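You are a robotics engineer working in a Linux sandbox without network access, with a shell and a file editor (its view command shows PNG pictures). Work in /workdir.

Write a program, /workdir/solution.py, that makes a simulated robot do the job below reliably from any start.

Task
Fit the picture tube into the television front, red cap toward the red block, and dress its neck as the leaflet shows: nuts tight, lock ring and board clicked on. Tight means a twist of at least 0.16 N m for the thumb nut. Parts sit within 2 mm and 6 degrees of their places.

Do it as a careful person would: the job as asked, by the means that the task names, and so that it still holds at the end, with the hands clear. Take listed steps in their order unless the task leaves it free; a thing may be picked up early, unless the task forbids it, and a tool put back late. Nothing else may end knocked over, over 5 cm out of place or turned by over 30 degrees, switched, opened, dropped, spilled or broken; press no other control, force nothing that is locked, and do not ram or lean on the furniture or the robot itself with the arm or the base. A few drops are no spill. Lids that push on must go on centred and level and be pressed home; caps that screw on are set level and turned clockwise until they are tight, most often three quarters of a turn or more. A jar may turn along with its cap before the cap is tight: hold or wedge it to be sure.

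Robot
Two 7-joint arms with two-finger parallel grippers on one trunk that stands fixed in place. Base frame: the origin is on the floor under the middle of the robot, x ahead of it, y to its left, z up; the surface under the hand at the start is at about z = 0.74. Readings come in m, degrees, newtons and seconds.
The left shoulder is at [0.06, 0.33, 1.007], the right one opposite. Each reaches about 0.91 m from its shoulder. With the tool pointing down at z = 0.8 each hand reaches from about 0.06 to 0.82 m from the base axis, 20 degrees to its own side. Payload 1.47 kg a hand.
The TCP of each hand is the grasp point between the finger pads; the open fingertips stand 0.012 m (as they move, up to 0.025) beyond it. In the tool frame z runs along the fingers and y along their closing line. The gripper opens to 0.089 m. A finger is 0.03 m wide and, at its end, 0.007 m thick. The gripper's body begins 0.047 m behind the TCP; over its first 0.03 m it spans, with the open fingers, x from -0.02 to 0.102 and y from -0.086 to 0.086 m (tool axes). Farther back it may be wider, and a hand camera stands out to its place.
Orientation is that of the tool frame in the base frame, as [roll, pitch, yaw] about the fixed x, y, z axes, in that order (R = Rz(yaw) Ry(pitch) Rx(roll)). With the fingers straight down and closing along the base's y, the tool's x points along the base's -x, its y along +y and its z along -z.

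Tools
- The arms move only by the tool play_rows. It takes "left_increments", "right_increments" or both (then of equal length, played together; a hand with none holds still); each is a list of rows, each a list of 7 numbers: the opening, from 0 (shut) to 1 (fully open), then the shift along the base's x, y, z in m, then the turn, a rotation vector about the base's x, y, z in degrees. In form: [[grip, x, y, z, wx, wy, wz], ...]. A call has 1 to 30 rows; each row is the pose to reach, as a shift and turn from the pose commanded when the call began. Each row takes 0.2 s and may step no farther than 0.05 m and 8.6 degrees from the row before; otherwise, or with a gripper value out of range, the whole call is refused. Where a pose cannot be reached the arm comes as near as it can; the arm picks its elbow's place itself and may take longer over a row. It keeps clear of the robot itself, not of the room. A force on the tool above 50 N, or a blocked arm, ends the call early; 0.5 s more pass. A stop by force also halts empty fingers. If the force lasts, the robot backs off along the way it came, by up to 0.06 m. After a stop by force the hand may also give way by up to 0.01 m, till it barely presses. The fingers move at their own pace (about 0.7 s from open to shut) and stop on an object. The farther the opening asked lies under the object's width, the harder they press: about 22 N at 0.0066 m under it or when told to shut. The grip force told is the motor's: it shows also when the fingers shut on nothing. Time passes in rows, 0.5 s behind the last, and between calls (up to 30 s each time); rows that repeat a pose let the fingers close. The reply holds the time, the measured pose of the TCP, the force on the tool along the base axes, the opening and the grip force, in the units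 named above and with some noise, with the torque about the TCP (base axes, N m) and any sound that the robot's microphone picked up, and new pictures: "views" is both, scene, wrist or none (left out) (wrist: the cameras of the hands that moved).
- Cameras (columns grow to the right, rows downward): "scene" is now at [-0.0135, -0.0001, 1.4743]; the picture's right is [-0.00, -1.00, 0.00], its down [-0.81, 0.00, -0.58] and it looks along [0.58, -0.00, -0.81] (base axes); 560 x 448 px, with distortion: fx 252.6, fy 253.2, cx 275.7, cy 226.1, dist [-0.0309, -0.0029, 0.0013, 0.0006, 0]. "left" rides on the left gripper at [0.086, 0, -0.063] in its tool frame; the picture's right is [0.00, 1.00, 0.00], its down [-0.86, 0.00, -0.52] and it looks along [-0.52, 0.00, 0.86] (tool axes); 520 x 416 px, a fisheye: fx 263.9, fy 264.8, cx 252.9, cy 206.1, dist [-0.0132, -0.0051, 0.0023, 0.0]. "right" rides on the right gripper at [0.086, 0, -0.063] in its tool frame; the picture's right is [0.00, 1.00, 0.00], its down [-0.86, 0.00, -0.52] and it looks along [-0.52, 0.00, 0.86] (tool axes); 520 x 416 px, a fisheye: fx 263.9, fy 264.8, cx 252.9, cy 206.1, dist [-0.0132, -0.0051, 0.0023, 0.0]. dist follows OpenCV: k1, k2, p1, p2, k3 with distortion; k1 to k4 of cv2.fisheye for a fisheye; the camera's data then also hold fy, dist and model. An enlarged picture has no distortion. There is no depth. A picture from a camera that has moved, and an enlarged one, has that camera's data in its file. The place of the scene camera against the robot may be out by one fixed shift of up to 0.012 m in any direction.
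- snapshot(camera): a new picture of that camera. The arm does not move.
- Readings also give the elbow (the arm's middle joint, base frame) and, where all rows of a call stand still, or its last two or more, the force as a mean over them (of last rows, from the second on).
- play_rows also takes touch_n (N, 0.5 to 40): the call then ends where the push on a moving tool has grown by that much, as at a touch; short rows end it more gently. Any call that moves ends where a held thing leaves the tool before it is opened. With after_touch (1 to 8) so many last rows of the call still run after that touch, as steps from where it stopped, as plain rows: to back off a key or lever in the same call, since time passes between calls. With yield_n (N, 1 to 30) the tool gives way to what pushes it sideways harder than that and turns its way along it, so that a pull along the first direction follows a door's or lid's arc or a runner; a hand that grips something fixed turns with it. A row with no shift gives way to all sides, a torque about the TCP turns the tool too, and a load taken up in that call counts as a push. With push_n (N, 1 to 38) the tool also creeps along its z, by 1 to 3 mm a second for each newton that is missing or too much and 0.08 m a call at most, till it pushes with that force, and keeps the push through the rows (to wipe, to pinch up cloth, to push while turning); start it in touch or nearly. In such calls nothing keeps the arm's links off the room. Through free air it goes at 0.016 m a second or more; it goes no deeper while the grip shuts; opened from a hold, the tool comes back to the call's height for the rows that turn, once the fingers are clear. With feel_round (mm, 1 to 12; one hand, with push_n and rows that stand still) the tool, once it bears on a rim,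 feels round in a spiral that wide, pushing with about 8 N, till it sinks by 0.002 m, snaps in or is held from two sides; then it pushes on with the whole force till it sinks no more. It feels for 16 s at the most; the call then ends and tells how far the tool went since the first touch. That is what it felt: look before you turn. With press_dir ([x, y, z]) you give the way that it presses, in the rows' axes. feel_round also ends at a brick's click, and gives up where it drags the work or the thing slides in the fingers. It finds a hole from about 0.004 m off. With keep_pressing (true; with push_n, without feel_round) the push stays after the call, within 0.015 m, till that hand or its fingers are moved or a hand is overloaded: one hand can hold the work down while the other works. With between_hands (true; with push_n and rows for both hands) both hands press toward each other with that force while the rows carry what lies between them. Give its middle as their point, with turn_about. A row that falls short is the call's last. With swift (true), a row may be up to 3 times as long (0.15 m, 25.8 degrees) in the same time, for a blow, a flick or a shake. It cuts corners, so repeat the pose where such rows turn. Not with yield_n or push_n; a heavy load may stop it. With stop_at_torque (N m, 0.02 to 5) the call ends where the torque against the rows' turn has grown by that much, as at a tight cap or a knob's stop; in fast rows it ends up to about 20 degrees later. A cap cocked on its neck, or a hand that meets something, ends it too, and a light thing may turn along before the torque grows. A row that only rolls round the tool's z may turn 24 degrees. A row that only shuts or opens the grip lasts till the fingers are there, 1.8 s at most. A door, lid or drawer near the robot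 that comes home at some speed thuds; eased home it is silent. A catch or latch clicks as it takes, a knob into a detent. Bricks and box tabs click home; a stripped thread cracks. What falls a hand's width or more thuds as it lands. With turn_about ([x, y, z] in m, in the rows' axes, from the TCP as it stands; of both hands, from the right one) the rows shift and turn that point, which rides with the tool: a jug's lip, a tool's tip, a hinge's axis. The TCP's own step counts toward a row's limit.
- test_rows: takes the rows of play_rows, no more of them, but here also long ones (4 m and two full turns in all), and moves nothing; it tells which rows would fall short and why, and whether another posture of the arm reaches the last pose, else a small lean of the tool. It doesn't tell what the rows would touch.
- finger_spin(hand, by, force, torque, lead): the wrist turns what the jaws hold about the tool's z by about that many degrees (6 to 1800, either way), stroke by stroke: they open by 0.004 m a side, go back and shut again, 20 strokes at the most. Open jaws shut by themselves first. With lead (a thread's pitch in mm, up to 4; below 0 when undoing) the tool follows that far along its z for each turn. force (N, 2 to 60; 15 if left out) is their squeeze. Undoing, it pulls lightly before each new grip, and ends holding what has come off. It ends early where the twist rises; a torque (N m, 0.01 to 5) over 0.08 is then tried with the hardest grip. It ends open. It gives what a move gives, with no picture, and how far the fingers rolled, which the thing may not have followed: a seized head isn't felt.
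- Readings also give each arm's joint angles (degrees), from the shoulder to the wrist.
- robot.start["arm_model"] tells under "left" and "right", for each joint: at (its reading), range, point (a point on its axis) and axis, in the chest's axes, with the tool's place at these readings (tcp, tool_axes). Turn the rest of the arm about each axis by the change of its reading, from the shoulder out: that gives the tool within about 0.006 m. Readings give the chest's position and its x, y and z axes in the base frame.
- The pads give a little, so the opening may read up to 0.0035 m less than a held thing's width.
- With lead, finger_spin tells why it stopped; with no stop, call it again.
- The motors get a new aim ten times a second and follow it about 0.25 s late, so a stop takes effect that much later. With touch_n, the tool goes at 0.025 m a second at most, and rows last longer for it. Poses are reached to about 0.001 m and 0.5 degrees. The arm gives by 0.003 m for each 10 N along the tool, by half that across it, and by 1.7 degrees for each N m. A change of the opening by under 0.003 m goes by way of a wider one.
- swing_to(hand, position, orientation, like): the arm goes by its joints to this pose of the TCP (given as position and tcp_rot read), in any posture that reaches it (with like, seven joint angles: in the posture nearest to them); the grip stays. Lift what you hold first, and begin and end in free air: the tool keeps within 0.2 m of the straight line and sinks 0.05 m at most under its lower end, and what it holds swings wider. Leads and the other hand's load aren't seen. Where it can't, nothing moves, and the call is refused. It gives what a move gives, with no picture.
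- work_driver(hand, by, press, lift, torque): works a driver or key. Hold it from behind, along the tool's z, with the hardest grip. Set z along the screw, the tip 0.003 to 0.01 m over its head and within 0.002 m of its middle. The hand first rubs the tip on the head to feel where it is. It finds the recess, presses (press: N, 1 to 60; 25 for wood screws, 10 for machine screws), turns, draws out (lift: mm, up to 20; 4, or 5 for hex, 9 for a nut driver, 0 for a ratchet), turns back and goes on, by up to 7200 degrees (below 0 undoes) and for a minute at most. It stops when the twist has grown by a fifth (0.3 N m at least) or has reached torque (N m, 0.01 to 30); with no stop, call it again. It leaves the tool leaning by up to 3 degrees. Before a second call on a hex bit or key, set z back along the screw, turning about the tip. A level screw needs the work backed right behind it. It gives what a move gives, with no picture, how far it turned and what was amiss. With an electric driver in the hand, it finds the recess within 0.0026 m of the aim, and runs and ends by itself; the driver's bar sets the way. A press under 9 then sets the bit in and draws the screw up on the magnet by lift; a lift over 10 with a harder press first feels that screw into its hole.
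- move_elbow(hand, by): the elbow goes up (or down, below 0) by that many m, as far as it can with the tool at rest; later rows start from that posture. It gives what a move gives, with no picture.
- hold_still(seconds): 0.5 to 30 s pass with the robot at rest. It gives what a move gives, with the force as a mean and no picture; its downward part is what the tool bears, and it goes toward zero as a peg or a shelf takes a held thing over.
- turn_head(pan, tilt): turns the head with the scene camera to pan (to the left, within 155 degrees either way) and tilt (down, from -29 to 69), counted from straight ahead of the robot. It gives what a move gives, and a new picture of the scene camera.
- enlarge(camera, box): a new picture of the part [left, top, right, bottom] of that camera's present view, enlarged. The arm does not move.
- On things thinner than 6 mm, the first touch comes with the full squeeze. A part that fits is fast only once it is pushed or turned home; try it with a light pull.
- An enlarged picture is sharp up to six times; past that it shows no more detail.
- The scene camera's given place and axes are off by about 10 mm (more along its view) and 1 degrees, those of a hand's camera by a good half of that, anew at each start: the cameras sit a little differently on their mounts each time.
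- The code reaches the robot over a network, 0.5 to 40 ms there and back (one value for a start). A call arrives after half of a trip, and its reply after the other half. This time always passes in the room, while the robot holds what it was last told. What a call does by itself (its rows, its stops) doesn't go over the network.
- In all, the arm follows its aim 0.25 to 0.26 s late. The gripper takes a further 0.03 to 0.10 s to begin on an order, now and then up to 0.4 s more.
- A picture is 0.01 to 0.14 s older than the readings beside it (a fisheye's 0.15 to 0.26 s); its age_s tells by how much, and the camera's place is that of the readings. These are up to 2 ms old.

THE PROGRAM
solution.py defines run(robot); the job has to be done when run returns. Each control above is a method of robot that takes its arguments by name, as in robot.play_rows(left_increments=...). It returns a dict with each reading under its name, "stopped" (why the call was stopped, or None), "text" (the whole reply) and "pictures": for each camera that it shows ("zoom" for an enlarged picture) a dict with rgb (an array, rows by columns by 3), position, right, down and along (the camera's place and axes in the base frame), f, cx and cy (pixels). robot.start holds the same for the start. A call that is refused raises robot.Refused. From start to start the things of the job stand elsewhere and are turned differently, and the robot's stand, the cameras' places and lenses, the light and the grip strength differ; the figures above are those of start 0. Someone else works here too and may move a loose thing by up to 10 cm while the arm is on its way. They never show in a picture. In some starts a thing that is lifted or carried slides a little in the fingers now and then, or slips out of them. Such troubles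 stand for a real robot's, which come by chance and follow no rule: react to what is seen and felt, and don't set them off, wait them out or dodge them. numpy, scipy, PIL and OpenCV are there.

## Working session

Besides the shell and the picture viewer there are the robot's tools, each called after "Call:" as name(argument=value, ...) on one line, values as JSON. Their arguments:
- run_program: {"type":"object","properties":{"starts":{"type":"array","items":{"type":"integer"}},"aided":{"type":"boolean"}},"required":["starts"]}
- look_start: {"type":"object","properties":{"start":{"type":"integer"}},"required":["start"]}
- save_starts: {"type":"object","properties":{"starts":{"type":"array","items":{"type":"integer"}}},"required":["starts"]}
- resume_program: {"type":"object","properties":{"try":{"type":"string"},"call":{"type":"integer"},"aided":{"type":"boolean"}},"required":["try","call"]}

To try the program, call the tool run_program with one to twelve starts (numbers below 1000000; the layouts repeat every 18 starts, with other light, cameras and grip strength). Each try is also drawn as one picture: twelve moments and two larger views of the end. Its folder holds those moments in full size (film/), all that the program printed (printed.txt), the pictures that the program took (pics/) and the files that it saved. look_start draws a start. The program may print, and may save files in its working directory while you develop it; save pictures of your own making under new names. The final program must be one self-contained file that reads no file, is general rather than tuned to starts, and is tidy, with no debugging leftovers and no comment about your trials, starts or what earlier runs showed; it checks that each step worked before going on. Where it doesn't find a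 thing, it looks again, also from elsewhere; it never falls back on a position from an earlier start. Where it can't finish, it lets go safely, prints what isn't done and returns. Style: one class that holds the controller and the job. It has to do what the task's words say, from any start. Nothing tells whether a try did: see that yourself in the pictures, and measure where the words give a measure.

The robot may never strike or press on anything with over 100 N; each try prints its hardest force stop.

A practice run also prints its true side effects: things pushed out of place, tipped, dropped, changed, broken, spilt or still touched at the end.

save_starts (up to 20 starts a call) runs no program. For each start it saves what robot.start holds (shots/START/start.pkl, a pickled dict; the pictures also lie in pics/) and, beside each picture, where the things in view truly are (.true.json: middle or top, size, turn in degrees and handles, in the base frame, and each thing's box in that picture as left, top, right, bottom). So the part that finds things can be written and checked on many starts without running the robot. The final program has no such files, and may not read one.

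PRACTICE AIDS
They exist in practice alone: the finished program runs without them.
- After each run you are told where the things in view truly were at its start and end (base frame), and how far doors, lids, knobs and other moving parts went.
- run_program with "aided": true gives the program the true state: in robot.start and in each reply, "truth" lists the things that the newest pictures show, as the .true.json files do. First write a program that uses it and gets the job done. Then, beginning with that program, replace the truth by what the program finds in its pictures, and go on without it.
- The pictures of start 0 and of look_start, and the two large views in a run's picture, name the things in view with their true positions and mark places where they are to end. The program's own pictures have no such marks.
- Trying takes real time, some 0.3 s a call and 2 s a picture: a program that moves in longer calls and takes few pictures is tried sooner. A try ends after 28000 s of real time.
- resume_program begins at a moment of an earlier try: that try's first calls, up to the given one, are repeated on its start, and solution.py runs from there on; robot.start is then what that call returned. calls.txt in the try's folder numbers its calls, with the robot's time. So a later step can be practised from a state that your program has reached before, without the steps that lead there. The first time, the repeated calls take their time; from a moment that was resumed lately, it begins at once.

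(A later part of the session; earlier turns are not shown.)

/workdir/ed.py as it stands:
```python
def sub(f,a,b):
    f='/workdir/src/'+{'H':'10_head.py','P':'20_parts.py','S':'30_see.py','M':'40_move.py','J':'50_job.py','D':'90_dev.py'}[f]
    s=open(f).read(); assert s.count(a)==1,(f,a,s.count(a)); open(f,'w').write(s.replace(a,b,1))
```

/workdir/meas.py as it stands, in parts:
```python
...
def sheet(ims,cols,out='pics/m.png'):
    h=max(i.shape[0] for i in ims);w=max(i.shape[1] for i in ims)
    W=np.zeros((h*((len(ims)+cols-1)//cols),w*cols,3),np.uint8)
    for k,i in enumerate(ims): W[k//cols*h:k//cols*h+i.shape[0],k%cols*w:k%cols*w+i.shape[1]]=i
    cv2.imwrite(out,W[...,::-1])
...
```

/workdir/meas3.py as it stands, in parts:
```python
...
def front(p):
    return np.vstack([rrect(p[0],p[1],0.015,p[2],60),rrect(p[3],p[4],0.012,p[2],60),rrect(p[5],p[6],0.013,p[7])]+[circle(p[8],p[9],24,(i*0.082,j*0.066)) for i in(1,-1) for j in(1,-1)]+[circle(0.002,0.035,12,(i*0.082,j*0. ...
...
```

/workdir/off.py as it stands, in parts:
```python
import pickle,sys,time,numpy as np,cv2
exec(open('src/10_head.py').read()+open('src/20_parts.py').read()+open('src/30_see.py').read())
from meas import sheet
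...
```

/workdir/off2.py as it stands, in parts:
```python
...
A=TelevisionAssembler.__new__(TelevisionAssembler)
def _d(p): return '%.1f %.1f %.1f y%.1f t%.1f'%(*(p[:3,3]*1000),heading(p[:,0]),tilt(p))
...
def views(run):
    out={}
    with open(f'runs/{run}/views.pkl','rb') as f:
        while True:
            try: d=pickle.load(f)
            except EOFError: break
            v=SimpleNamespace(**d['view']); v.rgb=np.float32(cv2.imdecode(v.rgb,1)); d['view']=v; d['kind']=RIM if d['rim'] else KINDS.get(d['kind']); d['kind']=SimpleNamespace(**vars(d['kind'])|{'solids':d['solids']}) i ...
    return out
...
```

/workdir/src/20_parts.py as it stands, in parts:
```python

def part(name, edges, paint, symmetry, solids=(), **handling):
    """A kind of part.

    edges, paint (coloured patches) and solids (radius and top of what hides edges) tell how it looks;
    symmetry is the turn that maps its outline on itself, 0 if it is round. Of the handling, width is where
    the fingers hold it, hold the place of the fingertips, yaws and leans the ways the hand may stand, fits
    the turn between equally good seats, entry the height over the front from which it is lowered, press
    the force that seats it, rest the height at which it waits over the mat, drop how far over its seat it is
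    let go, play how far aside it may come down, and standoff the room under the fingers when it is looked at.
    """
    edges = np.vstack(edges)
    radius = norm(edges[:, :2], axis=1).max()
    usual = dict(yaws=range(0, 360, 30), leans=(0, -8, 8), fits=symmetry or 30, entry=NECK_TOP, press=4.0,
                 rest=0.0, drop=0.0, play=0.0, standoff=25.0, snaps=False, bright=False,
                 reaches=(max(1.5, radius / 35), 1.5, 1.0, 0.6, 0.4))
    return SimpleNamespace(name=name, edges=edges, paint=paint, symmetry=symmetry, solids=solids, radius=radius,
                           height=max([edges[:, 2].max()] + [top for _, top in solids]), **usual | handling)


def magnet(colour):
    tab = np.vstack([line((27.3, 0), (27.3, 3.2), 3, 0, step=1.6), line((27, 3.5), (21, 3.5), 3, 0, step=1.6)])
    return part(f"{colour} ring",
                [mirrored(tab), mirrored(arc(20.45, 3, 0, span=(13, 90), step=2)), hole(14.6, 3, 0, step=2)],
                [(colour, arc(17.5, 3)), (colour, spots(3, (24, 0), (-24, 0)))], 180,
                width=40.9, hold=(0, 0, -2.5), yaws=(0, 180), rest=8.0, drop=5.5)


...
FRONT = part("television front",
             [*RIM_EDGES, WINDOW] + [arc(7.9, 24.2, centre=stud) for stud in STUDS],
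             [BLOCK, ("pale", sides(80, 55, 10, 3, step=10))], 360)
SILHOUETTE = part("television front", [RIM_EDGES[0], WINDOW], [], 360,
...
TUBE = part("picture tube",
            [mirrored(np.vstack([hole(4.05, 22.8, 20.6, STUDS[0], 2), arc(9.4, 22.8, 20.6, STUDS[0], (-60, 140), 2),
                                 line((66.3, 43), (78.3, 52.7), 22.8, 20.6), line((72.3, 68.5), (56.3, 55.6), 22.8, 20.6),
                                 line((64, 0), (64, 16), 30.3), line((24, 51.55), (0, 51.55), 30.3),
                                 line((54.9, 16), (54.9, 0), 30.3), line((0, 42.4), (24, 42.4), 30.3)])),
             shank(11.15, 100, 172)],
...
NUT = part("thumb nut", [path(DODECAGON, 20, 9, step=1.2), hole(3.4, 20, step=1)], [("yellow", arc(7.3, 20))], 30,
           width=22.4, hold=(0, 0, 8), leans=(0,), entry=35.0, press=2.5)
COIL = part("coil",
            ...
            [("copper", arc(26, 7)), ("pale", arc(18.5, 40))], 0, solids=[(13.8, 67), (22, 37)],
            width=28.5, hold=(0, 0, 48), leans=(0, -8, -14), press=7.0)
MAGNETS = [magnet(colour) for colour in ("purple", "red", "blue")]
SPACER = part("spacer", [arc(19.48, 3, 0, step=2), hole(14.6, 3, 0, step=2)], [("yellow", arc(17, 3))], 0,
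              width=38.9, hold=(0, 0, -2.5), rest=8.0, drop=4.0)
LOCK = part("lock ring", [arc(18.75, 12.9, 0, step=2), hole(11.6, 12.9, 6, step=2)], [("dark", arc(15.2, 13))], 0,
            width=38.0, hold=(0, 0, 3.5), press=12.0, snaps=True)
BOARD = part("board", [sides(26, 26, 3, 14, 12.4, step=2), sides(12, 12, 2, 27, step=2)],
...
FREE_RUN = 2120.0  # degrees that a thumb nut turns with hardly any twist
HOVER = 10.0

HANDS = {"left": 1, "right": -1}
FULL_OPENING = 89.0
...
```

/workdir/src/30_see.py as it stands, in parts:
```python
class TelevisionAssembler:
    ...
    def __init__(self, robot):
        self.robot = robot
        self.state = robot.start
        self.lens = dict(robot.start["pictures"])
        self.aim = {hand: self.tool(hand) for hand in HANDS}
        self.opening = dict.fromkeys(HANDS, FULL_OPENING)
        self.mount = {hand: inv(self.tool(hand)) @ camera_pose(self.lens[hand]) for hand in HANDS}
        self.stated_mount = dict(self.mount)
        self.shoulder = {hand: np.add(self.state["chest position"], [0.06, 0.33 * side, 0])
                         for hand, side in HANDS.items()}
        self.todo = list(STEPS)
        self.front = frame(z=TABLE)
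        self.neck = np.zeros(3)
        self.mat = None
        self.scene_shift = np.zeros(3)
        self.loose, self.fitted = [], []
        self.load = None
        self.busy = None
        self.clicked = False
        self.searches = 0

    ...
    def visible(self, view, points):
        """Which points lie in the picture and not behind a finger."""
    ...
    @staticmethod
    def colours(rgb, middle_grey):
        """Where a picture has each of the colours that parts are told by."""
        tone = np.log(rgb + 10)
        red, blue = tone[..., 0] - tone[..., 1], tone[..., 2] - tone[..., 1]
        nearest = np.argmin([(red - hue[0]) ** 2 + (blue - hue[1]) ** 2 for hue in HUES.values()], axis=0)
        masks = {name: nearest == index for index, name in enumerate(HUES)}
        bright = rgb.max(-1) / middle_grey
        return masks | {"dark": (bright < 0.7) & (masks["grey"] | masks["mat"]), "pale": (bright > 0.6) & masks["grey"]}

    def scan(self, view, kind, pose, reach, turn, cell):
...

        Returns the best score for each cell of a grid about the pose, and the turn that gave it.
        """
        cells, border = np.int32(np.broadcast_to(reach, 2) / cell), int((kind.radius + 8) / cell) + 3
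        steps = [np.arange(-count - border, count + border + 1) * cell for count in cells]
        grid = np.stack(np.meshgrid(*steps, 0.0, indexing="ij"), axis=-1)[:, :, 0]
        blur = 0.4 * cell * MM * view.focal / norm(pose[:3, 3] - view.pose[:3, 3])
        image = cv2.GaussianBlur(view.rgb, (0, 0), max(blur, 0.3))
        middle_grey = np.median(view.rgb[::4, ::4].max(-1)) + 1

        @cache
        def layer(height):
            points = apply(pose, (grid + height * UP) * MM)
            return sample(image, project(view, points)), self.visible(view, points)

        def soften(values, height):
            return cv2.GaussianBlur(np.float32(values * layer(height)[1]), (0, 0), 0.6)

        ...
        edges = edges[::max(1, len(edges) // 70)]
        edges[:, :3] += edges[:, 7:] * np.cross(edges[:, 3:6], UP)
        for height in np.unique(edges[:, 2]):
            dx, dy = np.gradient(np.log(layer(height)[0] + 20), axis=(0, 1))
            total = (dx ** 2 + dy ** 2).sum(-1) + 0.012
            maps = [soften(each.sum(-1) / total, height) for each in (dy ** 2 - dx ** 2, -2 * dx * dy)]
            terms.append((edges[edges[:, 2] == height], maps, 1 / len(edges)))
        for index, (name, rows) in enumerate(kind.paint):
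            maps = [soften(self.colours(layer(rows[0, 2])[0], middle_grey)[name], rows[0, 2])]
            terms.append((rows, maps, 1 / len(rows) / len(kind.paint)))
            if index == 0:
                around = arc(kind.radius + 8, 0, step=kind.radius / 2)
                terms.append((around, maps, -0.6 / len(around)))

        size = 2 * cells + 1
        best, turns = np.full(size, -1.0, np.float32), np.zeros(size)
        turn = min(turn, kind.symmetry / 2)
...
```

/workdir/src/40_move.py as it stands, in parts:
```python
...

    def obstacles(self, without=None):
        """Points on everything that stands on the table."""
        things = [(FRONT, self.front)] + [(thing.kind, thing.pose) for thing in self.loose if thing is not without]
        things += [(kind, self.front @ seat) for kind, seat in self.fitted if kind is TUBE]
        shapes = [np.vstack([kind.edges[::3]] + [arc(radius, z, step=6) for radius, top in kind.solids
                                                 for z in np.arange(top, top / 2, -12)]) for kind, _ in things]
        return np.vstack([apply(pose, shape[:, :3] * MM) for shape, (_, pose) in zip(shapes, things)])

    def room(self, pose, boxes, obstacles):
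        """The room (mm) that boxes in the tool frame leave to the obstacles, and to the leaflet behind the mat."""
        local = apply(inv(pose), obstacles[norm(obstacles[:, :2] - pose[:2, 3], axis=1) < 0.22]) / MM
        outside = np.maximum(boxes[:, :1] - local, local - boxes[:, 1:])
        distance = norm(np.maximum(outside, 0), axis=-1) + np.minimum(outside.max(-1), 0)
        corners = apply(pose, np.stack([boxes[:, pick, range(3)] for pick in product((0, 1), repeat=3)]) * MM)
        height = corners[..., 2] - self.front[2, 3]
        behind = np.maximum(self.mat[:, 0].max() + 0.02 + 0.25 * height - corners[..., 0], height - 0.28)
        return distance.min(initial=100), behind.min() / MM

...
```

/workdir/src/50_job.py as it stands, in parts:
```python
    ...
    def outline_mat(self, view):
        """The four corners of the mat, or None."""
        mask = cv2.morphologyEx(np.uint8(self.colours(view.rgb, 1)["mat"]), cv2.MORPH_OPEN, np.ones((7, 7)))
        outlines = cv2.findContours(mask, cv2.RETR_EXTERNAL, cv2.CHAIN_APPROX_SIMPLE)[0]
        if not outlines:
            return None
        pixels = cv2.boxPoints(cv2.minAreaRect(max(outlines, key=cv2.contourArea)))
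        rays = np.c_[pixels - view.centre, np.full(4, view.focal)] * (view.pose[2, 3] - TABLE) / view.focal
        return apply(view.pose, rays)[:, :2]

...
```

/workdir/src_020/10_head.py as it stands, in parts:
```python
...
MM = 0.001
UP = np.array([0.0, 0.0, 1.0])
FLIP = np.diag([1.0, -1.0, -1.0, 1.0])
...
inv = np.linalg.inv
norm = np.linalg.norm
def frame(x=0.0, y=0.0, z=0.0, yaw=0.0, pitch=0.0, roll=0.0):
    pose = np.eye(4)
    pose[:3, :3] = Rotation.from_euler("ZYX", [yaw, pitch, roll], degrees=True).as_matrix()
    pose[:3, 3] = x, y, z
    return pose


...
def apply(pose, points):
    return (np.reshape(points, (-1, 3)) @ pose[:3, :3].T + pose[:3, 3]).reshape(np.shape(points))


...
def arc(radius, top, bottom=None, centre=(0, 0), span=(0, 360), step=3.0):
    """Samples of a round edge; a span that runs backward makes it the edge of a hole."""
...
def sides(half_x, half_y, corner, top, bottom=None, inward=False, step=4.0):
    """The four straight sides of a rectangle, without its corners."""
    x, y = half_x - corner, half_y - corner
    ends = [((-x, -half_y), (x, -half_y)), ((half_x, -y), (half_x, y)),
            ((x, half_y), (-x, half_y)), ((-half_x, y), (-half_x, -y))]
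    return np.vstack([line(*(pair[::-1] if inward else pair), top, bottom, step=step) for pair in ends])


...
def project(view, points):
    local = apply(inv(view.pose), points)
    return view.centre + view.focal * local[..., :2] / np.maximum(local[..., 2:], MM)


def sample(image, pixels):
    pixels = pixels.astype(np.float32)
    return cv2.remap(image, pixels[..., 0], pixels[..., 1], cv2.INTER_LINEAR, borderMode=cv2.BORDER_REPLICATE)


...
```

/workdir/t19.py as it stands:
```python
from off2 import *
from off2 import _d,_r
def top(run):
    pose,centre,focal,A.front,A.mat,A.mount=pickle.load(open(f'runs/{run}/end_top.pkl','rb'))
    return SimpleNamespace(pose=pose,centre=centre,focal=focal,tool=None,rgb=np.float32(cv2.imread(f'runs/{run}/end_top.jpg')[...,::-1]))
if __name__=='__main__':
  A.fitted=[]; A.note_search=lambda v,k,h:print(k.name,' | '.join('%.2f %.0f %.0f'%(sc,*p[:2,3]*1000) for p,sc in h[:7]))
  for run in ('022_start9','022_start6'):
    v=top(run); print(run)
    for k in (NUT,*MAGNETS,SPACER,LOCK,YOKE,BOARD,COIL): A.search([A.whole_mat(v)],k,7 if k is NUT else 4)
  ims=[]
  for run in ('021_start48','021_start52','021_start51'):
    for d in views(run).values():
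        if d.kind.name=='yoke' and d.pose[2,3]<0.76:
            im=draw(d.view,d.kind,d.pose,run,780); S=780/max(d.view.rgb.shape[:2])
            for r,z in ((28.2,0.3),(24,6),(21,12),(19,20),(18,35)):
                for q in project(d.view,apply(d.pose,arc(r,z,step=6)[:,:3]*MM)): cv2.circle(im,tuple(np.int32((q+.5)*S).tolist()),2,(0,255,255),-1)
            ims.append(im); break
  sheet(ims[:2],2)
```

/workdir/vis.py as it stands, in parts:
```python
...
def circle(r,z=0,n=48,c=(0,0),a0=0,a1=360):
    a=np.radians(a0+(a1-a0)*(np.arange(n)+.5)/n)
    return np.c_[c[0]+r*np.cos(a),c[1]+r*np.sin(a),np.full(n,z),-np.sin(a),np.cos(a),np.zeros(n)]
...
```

```bash
cd /workdir && rm -rf src_021 && cp -r src src_021 && cat > e.py <<'EOF'
from ed import sub
# ---- parts
sub('P','def part(name, edges, paint, symmetry, solids=(), **handling):','def part(name, edges, paint, symmetry, solids=(), girths=(), **handling):')
sub('P','''    let go, play how far aside it may come down, and standoff the room under the fingers when it is looked at.
    """
    edges = np.vstack(edges)
''','''    let go, play how far aside it may come down, and standoff the room under the fingers when it is looked at.
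    A part that can topple also has tints (all its colours), girths (radius and height of the circles that
    complete its body) and waist (the height at which it is gripped when it lies askew).
    """
    edges = np.vstack(edges)
    body = np.vstack([edges, edges - edges[:, 6:7] * np.eye(8)[2]] + [arc(*girth, step=1.5) for girth in girths])[:, :3]
''')
sub('P','snaps=False, bright=False,','snaps=False, bright=False, tints=set(),')
sub('P','''    return SimpleNamespace(name=name, edges=edges, paint=paint, symmetry=symmetry, solids=solids, radius=radius,
                           height=max([edges[:, 2].max()] + [top for _, top in solids]), **usual | handling)''',
'''    height = max([edges[:, 2].max()] + [top for _, top in solids])
    return SimpleNamespace(name=name, edges=edges, paint=paint, symmetry=symmetry, solids=solids, body=body,
                           radius=radius, height=height, **usual | handling)''')
sub('P','yaws=(0, 180), rest=8.0, drop=5.5)','yaws=(0, 180), rest=8.0, drop=5.5, tints={colour}, waist=1.5)')
sub('P','''("pale", sides(80, 55, 10, 3, step=10))], 360)''','''("pale", sides(80, 55, 10, 3, step=10))], 360, tints={"black"})''')
sub('P','''           width=22.4, hold=(0, 0, 8), leans=(0,), entry=35.0, press=2.5)''','''           width=22.4, hold=(0, 0, 8), leans=(0,), entry=35.0, press=2.5,
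           tints={"yellow", "green"}, girths=[(7.5, 0), (7.5, 3)], waist=14.5)''')
sub('P','''leans=(0, -8, -14), press=7.0)''','''leans=(0, -8, -14), press=7.0,
            tints={"copper", "red", "yellow", "grey", "black"}, girths=[(24, 6), (18, 25), (14.2, 50)], waist=59.0)''')
sub('P','''rest=8.0, drop=4.0)''','''rest=8.0, drop=4.0, tints={"yellow", "green"}, waist=1.5)
PEG = part("peg", [arc(17, 8, 0), arc(9, 8)], [], 0, tints={"black"})''')
sub('P','''press=12.0, snaps=True)''','''press=12.0, snaps=True, tints={"black"}, girths=[(14.6, 0)], waist=6.5)''')
sub('P','''HOVER = 10.0
''','''HOVER = 10.0
STEEP = 27.0  # degrees of lean from which the wrist comes down among the things
''')
# ---- seeing
sub('S','''        self.loose, self.fitted = [], []
''','''        self.loose, self.fitted, self.pegs, self.letdowns = [], [], [], []
''')
sub('S','''    def colours(rgb, middle_grey):
        """Where a picture has each of the colours that parts are told by."""
''','''    def colours(rgb, whole):
        """Where a picture has each of the colours that parts are told by; the whole view sets the brightness."""
''')
sub('S','''        bright = rgb.max(-1) / middle_grey
        return masks | {"dark": (bright < 0.7) & (masks["grey"] | masks["mat"]), "pale": (bright > 0.6) & masks["grey"]}''',
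'''        bright = rgb.max(-1) / (np.median(whole[::4, ::4].max(-1)) + 1)
        dark = (bright < 0.7) & (masks["grey"] | masks["mat"])
        return masks | {"dark": dark, "black": dark & masks["grey"], "pale": (bright > 0.6) & masks["grey"]}''')
sub('S','''        middle_grey = np.median(view.rgb[::4, ::4].max(-1)) + 1
''','')
sub('S','[0], middle_grey)[name]','[0], view.rgb)[name]')
sub('J','self.colours(view.rgb, 1)["mat"]','self.colours(view.rgb, view.rgb)["mat"]')
open('src/30_see.py','a').write('''
    def stencil(self, view, thing):
        """A map that is 1 where the view shows the thing's colours, -1 on the mat, and nearly neutral elsewhere."""
        masks = self.colours(view.rgb, view.rgb)
        own = np.any([masks[tint] for tint in thing.kind.tints], axis=0)
        stencil = np.float32(np.select([own, masks["mat"]], [1, -1], -0.2))
        for kind, pose in self.standing(thing):
            outline = apply(pose, kind.body * MM)
            if kind.tints & thing.kind.tints and (apply(inv(view.pose), outline)[:, 2] > 0.05).all():
                cover = cv2.fillConvexPoly(np.zeros_like(stencil), cv2.convexHull(np.int32(project(view, outline))), 1)
                stencil[(cover > 0) & own] = 0.2
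        return np.where(np.pad(np.ones(np.subtract(stencil.shape, 2)), 1), stencil, -0.2)

    def triangulate(self, views, thing):
        """The pose, upright or not, in which a thing best fits into its colours in all the views; or None.

        A crowd of random poses climbs toward better ones in ever finer steps, and the worse half drops out.
        """
        kind, random = thing.kind, np.random.default_rng(0)
        middle = kind.height / 2 * UP
        body = (random.permutation(kind.body)[:110] - middle) * MM
        stencils = [self.stencil(view, thing) for view in views]
        guess, ground = apply(thing.pose, middle * MM), self.front[2, 3]
        turns = Rotation.random(2048, random).as_matrix()
        places = guess + random.uniform(-1, 1, (len(turns), 3)) * [0.035, 0.035, 0.015]

        def rate(turns, places):
            points = body @ turns.transpose(0, 2, 1) + places[:, None]
            shown = np.mean([sample(image, project(view, points)).mean(1) for view, image in zip(views, maps)], axis=0)
            lowest = (points[..., 2].min(1) - ground) / MM
            return shown - np.maximum(-0.05 * lowest, 0.003 * lowest) - 1.5 * norm(places - guess, axis=1)

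        for step in np.geomspace(5, 0.25, 7):
            maps = [cv2.GaussianBlur(stencil, (0, 0), 0.5 * step * MM * view.focal / norm(guess - view.pose[:3, 3]))
                    for view, stencil in zip(views, stencils)]
            scores = rate(turns, places)
            for _ in range(int(12 + 8 / step)):
                jolts = random.normal(size=(2, len(turns), 3)) * step * random.choice([0.3, 1, 3], (2, len(turns), 1))
                new_turns = Rotation.from_rotvec(jolts[0] / kind.radius).as_matrix() @ turns
                new_turns[random.random(len(turns)) < 0.1] *= [1, -1, -1]
                new_places = places + 0.5 * jolts[1] * MM
                new_scores = rate(new_turns, new_places)
                better = new_scores > scores
                turns[better], places[better], scores[better] = new_turns[better], new_places[better], new_scores[better]
            best = np.argsort(-scores)[:len(scores) // 2]
            turns, places, scores = turns[best], places[best], scores[best]
        pose = frame(*places[0])
        pose[:3, :3] = turns[0]
        pose = pose @ (FLIP if kind.rest and pose[2, 2] < 0 else np.eye(4)) @ frame(*-middle * MM)
        self.note_triangulation(views, thing, pose, scores[0])
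        return pose if scores[0] > 0.35 else None
''')
# ---- moving
sub('M','''    def obstacles(self, without=None):
        """Points on everything that stands on the table."""
        things = [(FRONT, self.front)] + [(thing.kind, thing.pose) for thing in self.loose if thing is not without]
        things += [(kind, self.front @ seat) for kind, seat in self.fitted if kind is TUBE]
''','''    def standing(self, without):
        """The kind and pose of everything that stands on the table."""
        return ([(FRONT, self.front)] + [(thing.kind, thing.pose) for thing in self.loose if thing is not without]
                + [(kind, self.front @ seat) for kind, seat in self.fitted] + [(PEG, peg) for peg in self.pegs])

    def obstacles(self, without=None):
        """Points on all that stands on the table, but for the parts on the neck, which hold the next ones."""
        things = [(kind, pose) for kind, pose in self.standing(without) if not self.is_on_neck(pose)]
''')
sub('M','''        local = apply(inv(pose), obstacles[norm(obstacles[:, :2] - pose[:2, 3], axis=1) < 0.22]) / MM''',
'''        nearby = norm(obstacles[:, :2] - pose[:2, 3] + 0.12 * pose[:2, 2], axis=1) < 0.22
        local = apply(inv(pose), obstacles[nearby]) / MM''')
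EOF
python e.py && cat > t20.py <<'EOF'
from off2 import *
from off2 import _d,_r
from t19 import top
def near(run,p,n=3):
    V=[d.view for d in views(run).values()][-10:]
    V=[v for v in V if A.visible(v,np.array([p]))[0]]
    return sorted(V,key=lambda v:norm(v.pose[:2,3]-p[:2]))[:n]
ims=[]
def nt(vs,thing,pose,score):
    print(thing.kind.name,len(vs),'%.2f'%score,_d(pose),'slant %.0f'%np.degrees(np.arccos(pose[2,2])),'low %.1f'%((apply(pose,thing.kind.body*MM)[:,2].min()-A.front[2,3])/MM))
    for v in (vs*3)[:3]:
        p=apply(pose,np.array([0,0,thing.kind.height/2*MM])); c=project(v,p); w=int(0.045*v.focal/norm(v.pose[:3,3]-p))*2
        im=cv2.resize(cv2.getRectSubPix(np.uint8(255*(v.rgb/255)**.7),(w,w),tuple(map(float,c))),(260,260))
        for q in project(v,apply(pose,thing.kind.body[::2]*MM)): cv2.circle(im,tuple(np.int32(((q-c)*260/w+130)*16).tolist()),10,(255,0,255),-1,cv2.LINE_AA,4)
        ims.append(im)
A.note_triangulation=nt; A.loose=[];A.fitted=[];A.pegs=[]
P,R,B=MAGNETS
if __name__=='__main__':
  for run,k,p in [('022_start9',NUT,(.31,.071,.747)),('022_start9',NUT,(.509,.117,.747)),('022_start9',R,(.363,-.268,.755)),('022_start6',NUT,(.511,.234,.747)),('022_start6',LOCK,(.347,-.048,.747))]+[('022_start6',k,(.51,-.03,.755)) for k in(P,R,B,SPACER)]:
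    top(run); p=np.array(p); t=time.time()
    A.triangulate(near(run,p),SimpleNamespace(kind=k,pose=frame(*p))); print(time.time()-t)
  sheet(ims,6)
EOF
python t20.py
```

```text
thumb nut 3 0.44 309.5 64.0 752.9 y-158.9 t56.5 slant 56 low 0.1
3.2769477367401123
thumb nut 3 0.46 509.6 117.7 773.2 y-130.2 t14.9 slant 165 low 4.3
2.2964236736297607
red ring 3 0.42 361.5 -269.0 751.7 y-55.6 t12.1 slant 12 low 0.6
2.4575750827789307
thumb nut 3 0.42 452.1 237.0 752.1 y118.8 t38.2 slant 38 low 0.0
3.388857841491699
lock ring 3 0.62 347.0 -48.2 754.0 y-141.8 t18.5 slant 19 low 0.6
3.4384162425994873
purple ring 3 0.78 527.2 -36.7 773.4 y-6.8 t85.7 slant 86 low 1.1
3.485419511795044
red ring 3 0.66 447.2 47.3 772.1 y29.7 t66.1 slant 66 low -0.0
3.4150073528289795
blue ring 3 0.59 486.2 -27.7 775.9 y0.3 t83.7 slant 84 low 2.7
3.6369264125823975
spacer 3 0.47 516.2 -95.1 758.1 y57.3 t18.0 slant 18 low 4.6
3.542585611343384
```

View /workdir/pics/m.png

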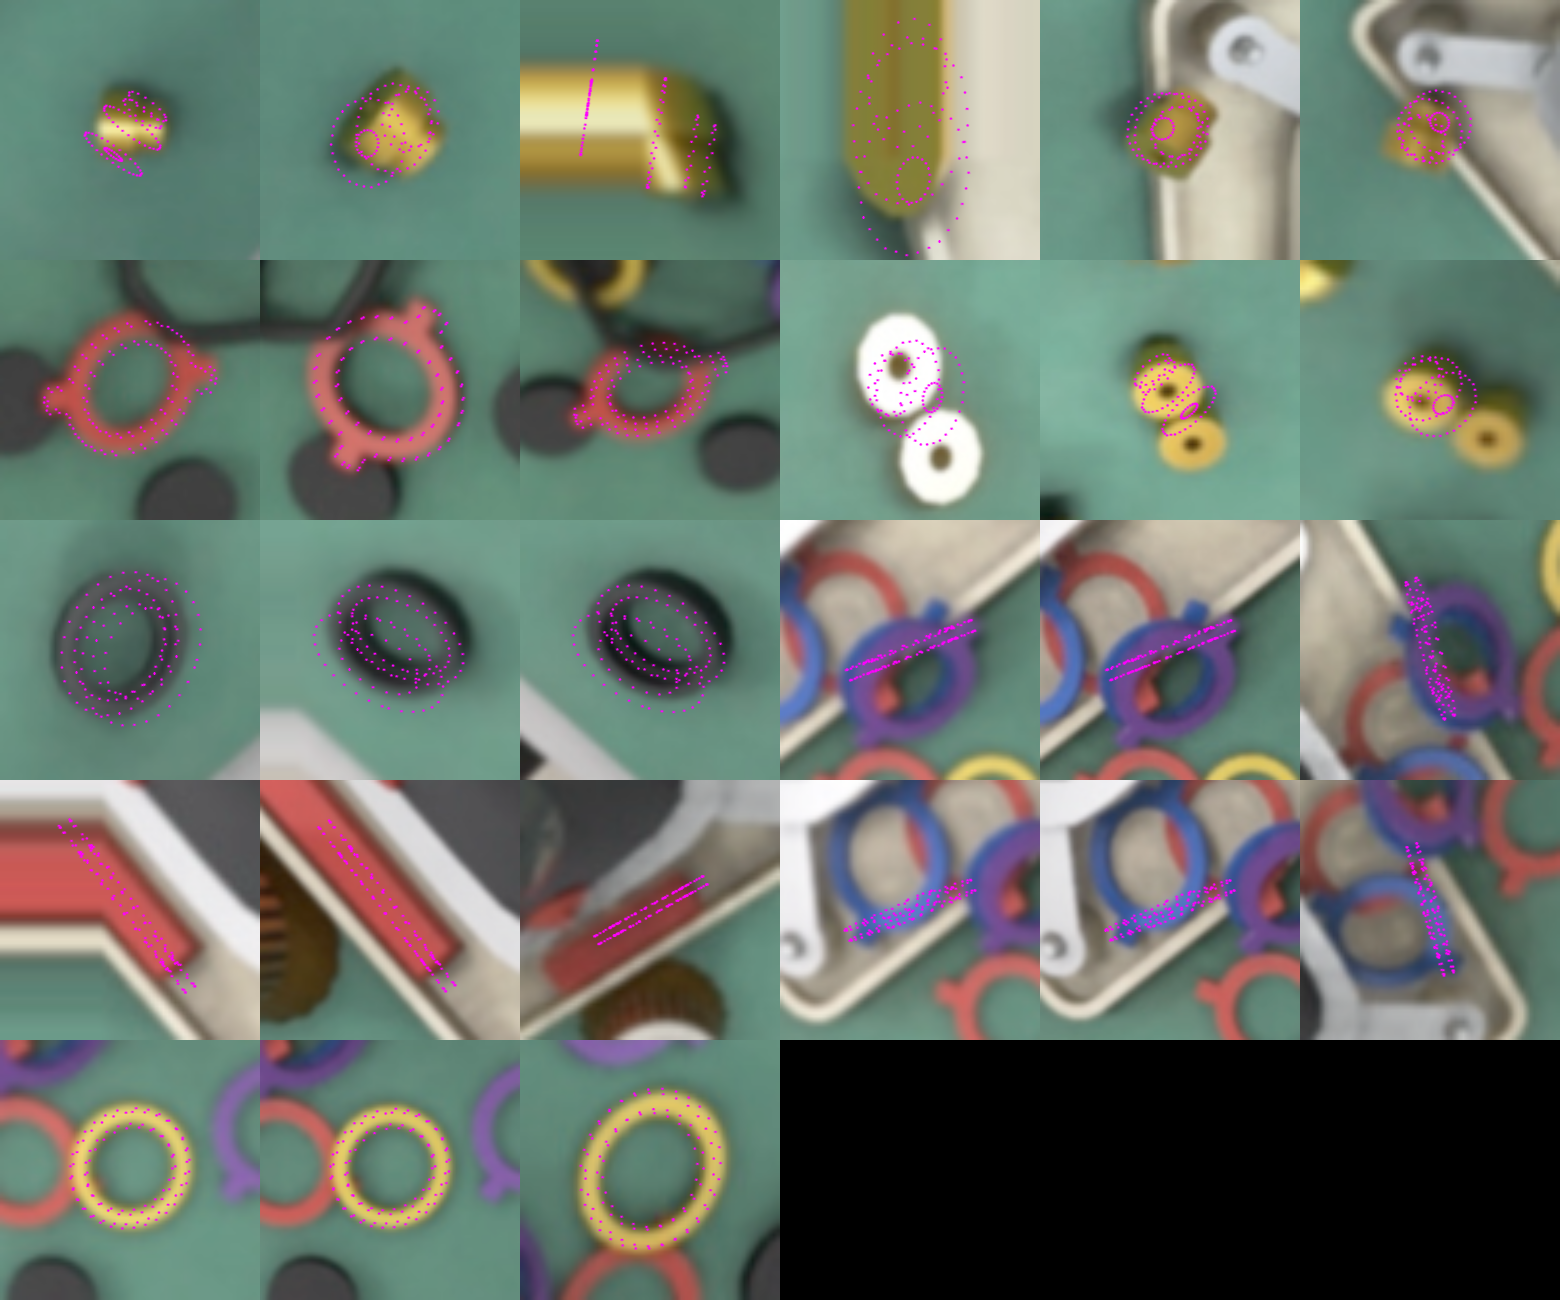

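```bash
cd /workdir && cat > t21.py <<'EOF'
from t20 import *
PAL=dict(mat=(0,90,60),red=(255,0,0),blue=(0,0,255),purple=(160,0,220),yellow=(255,230,0),green=(0,255,0),grey=(130,130,130),copper=(200,110,40))
ims=[]
for run,p in [('022_start9',(.31,.071,.758)),('022_start6',(.452,.237,.758)),('022_start6',(.347,-.048,.753)),('022_start6',(.399,.078,.78))]:
    p=np.array(p)
    for v in near(run,p,3):
        c=project(v,p); w=int(0.045*v.focal/norm(v.pose[:3,3]-p))*2
        m=A.colours(v.rgb,v.rgb); o=np.zeros(v.rgb.shape,np.uint8)
        for k,col in PAL.items(): o[m[k]]=col
        b=v.rgb.max(-1)/np.median(v.rgb.max(-1)); o[b<0.7]=o[b<0.7]//2; o[b<0.45]=(255,0,255)
        for im in (np.uint8(v.rgb),o): ims.append(cv2.resize(cv2.getRectSubPix(im,(w,w),tuple(map(float,c))),(260,260)))
sheet(ims,6)
EOF
python t21.py
```

```text
(no output)
```

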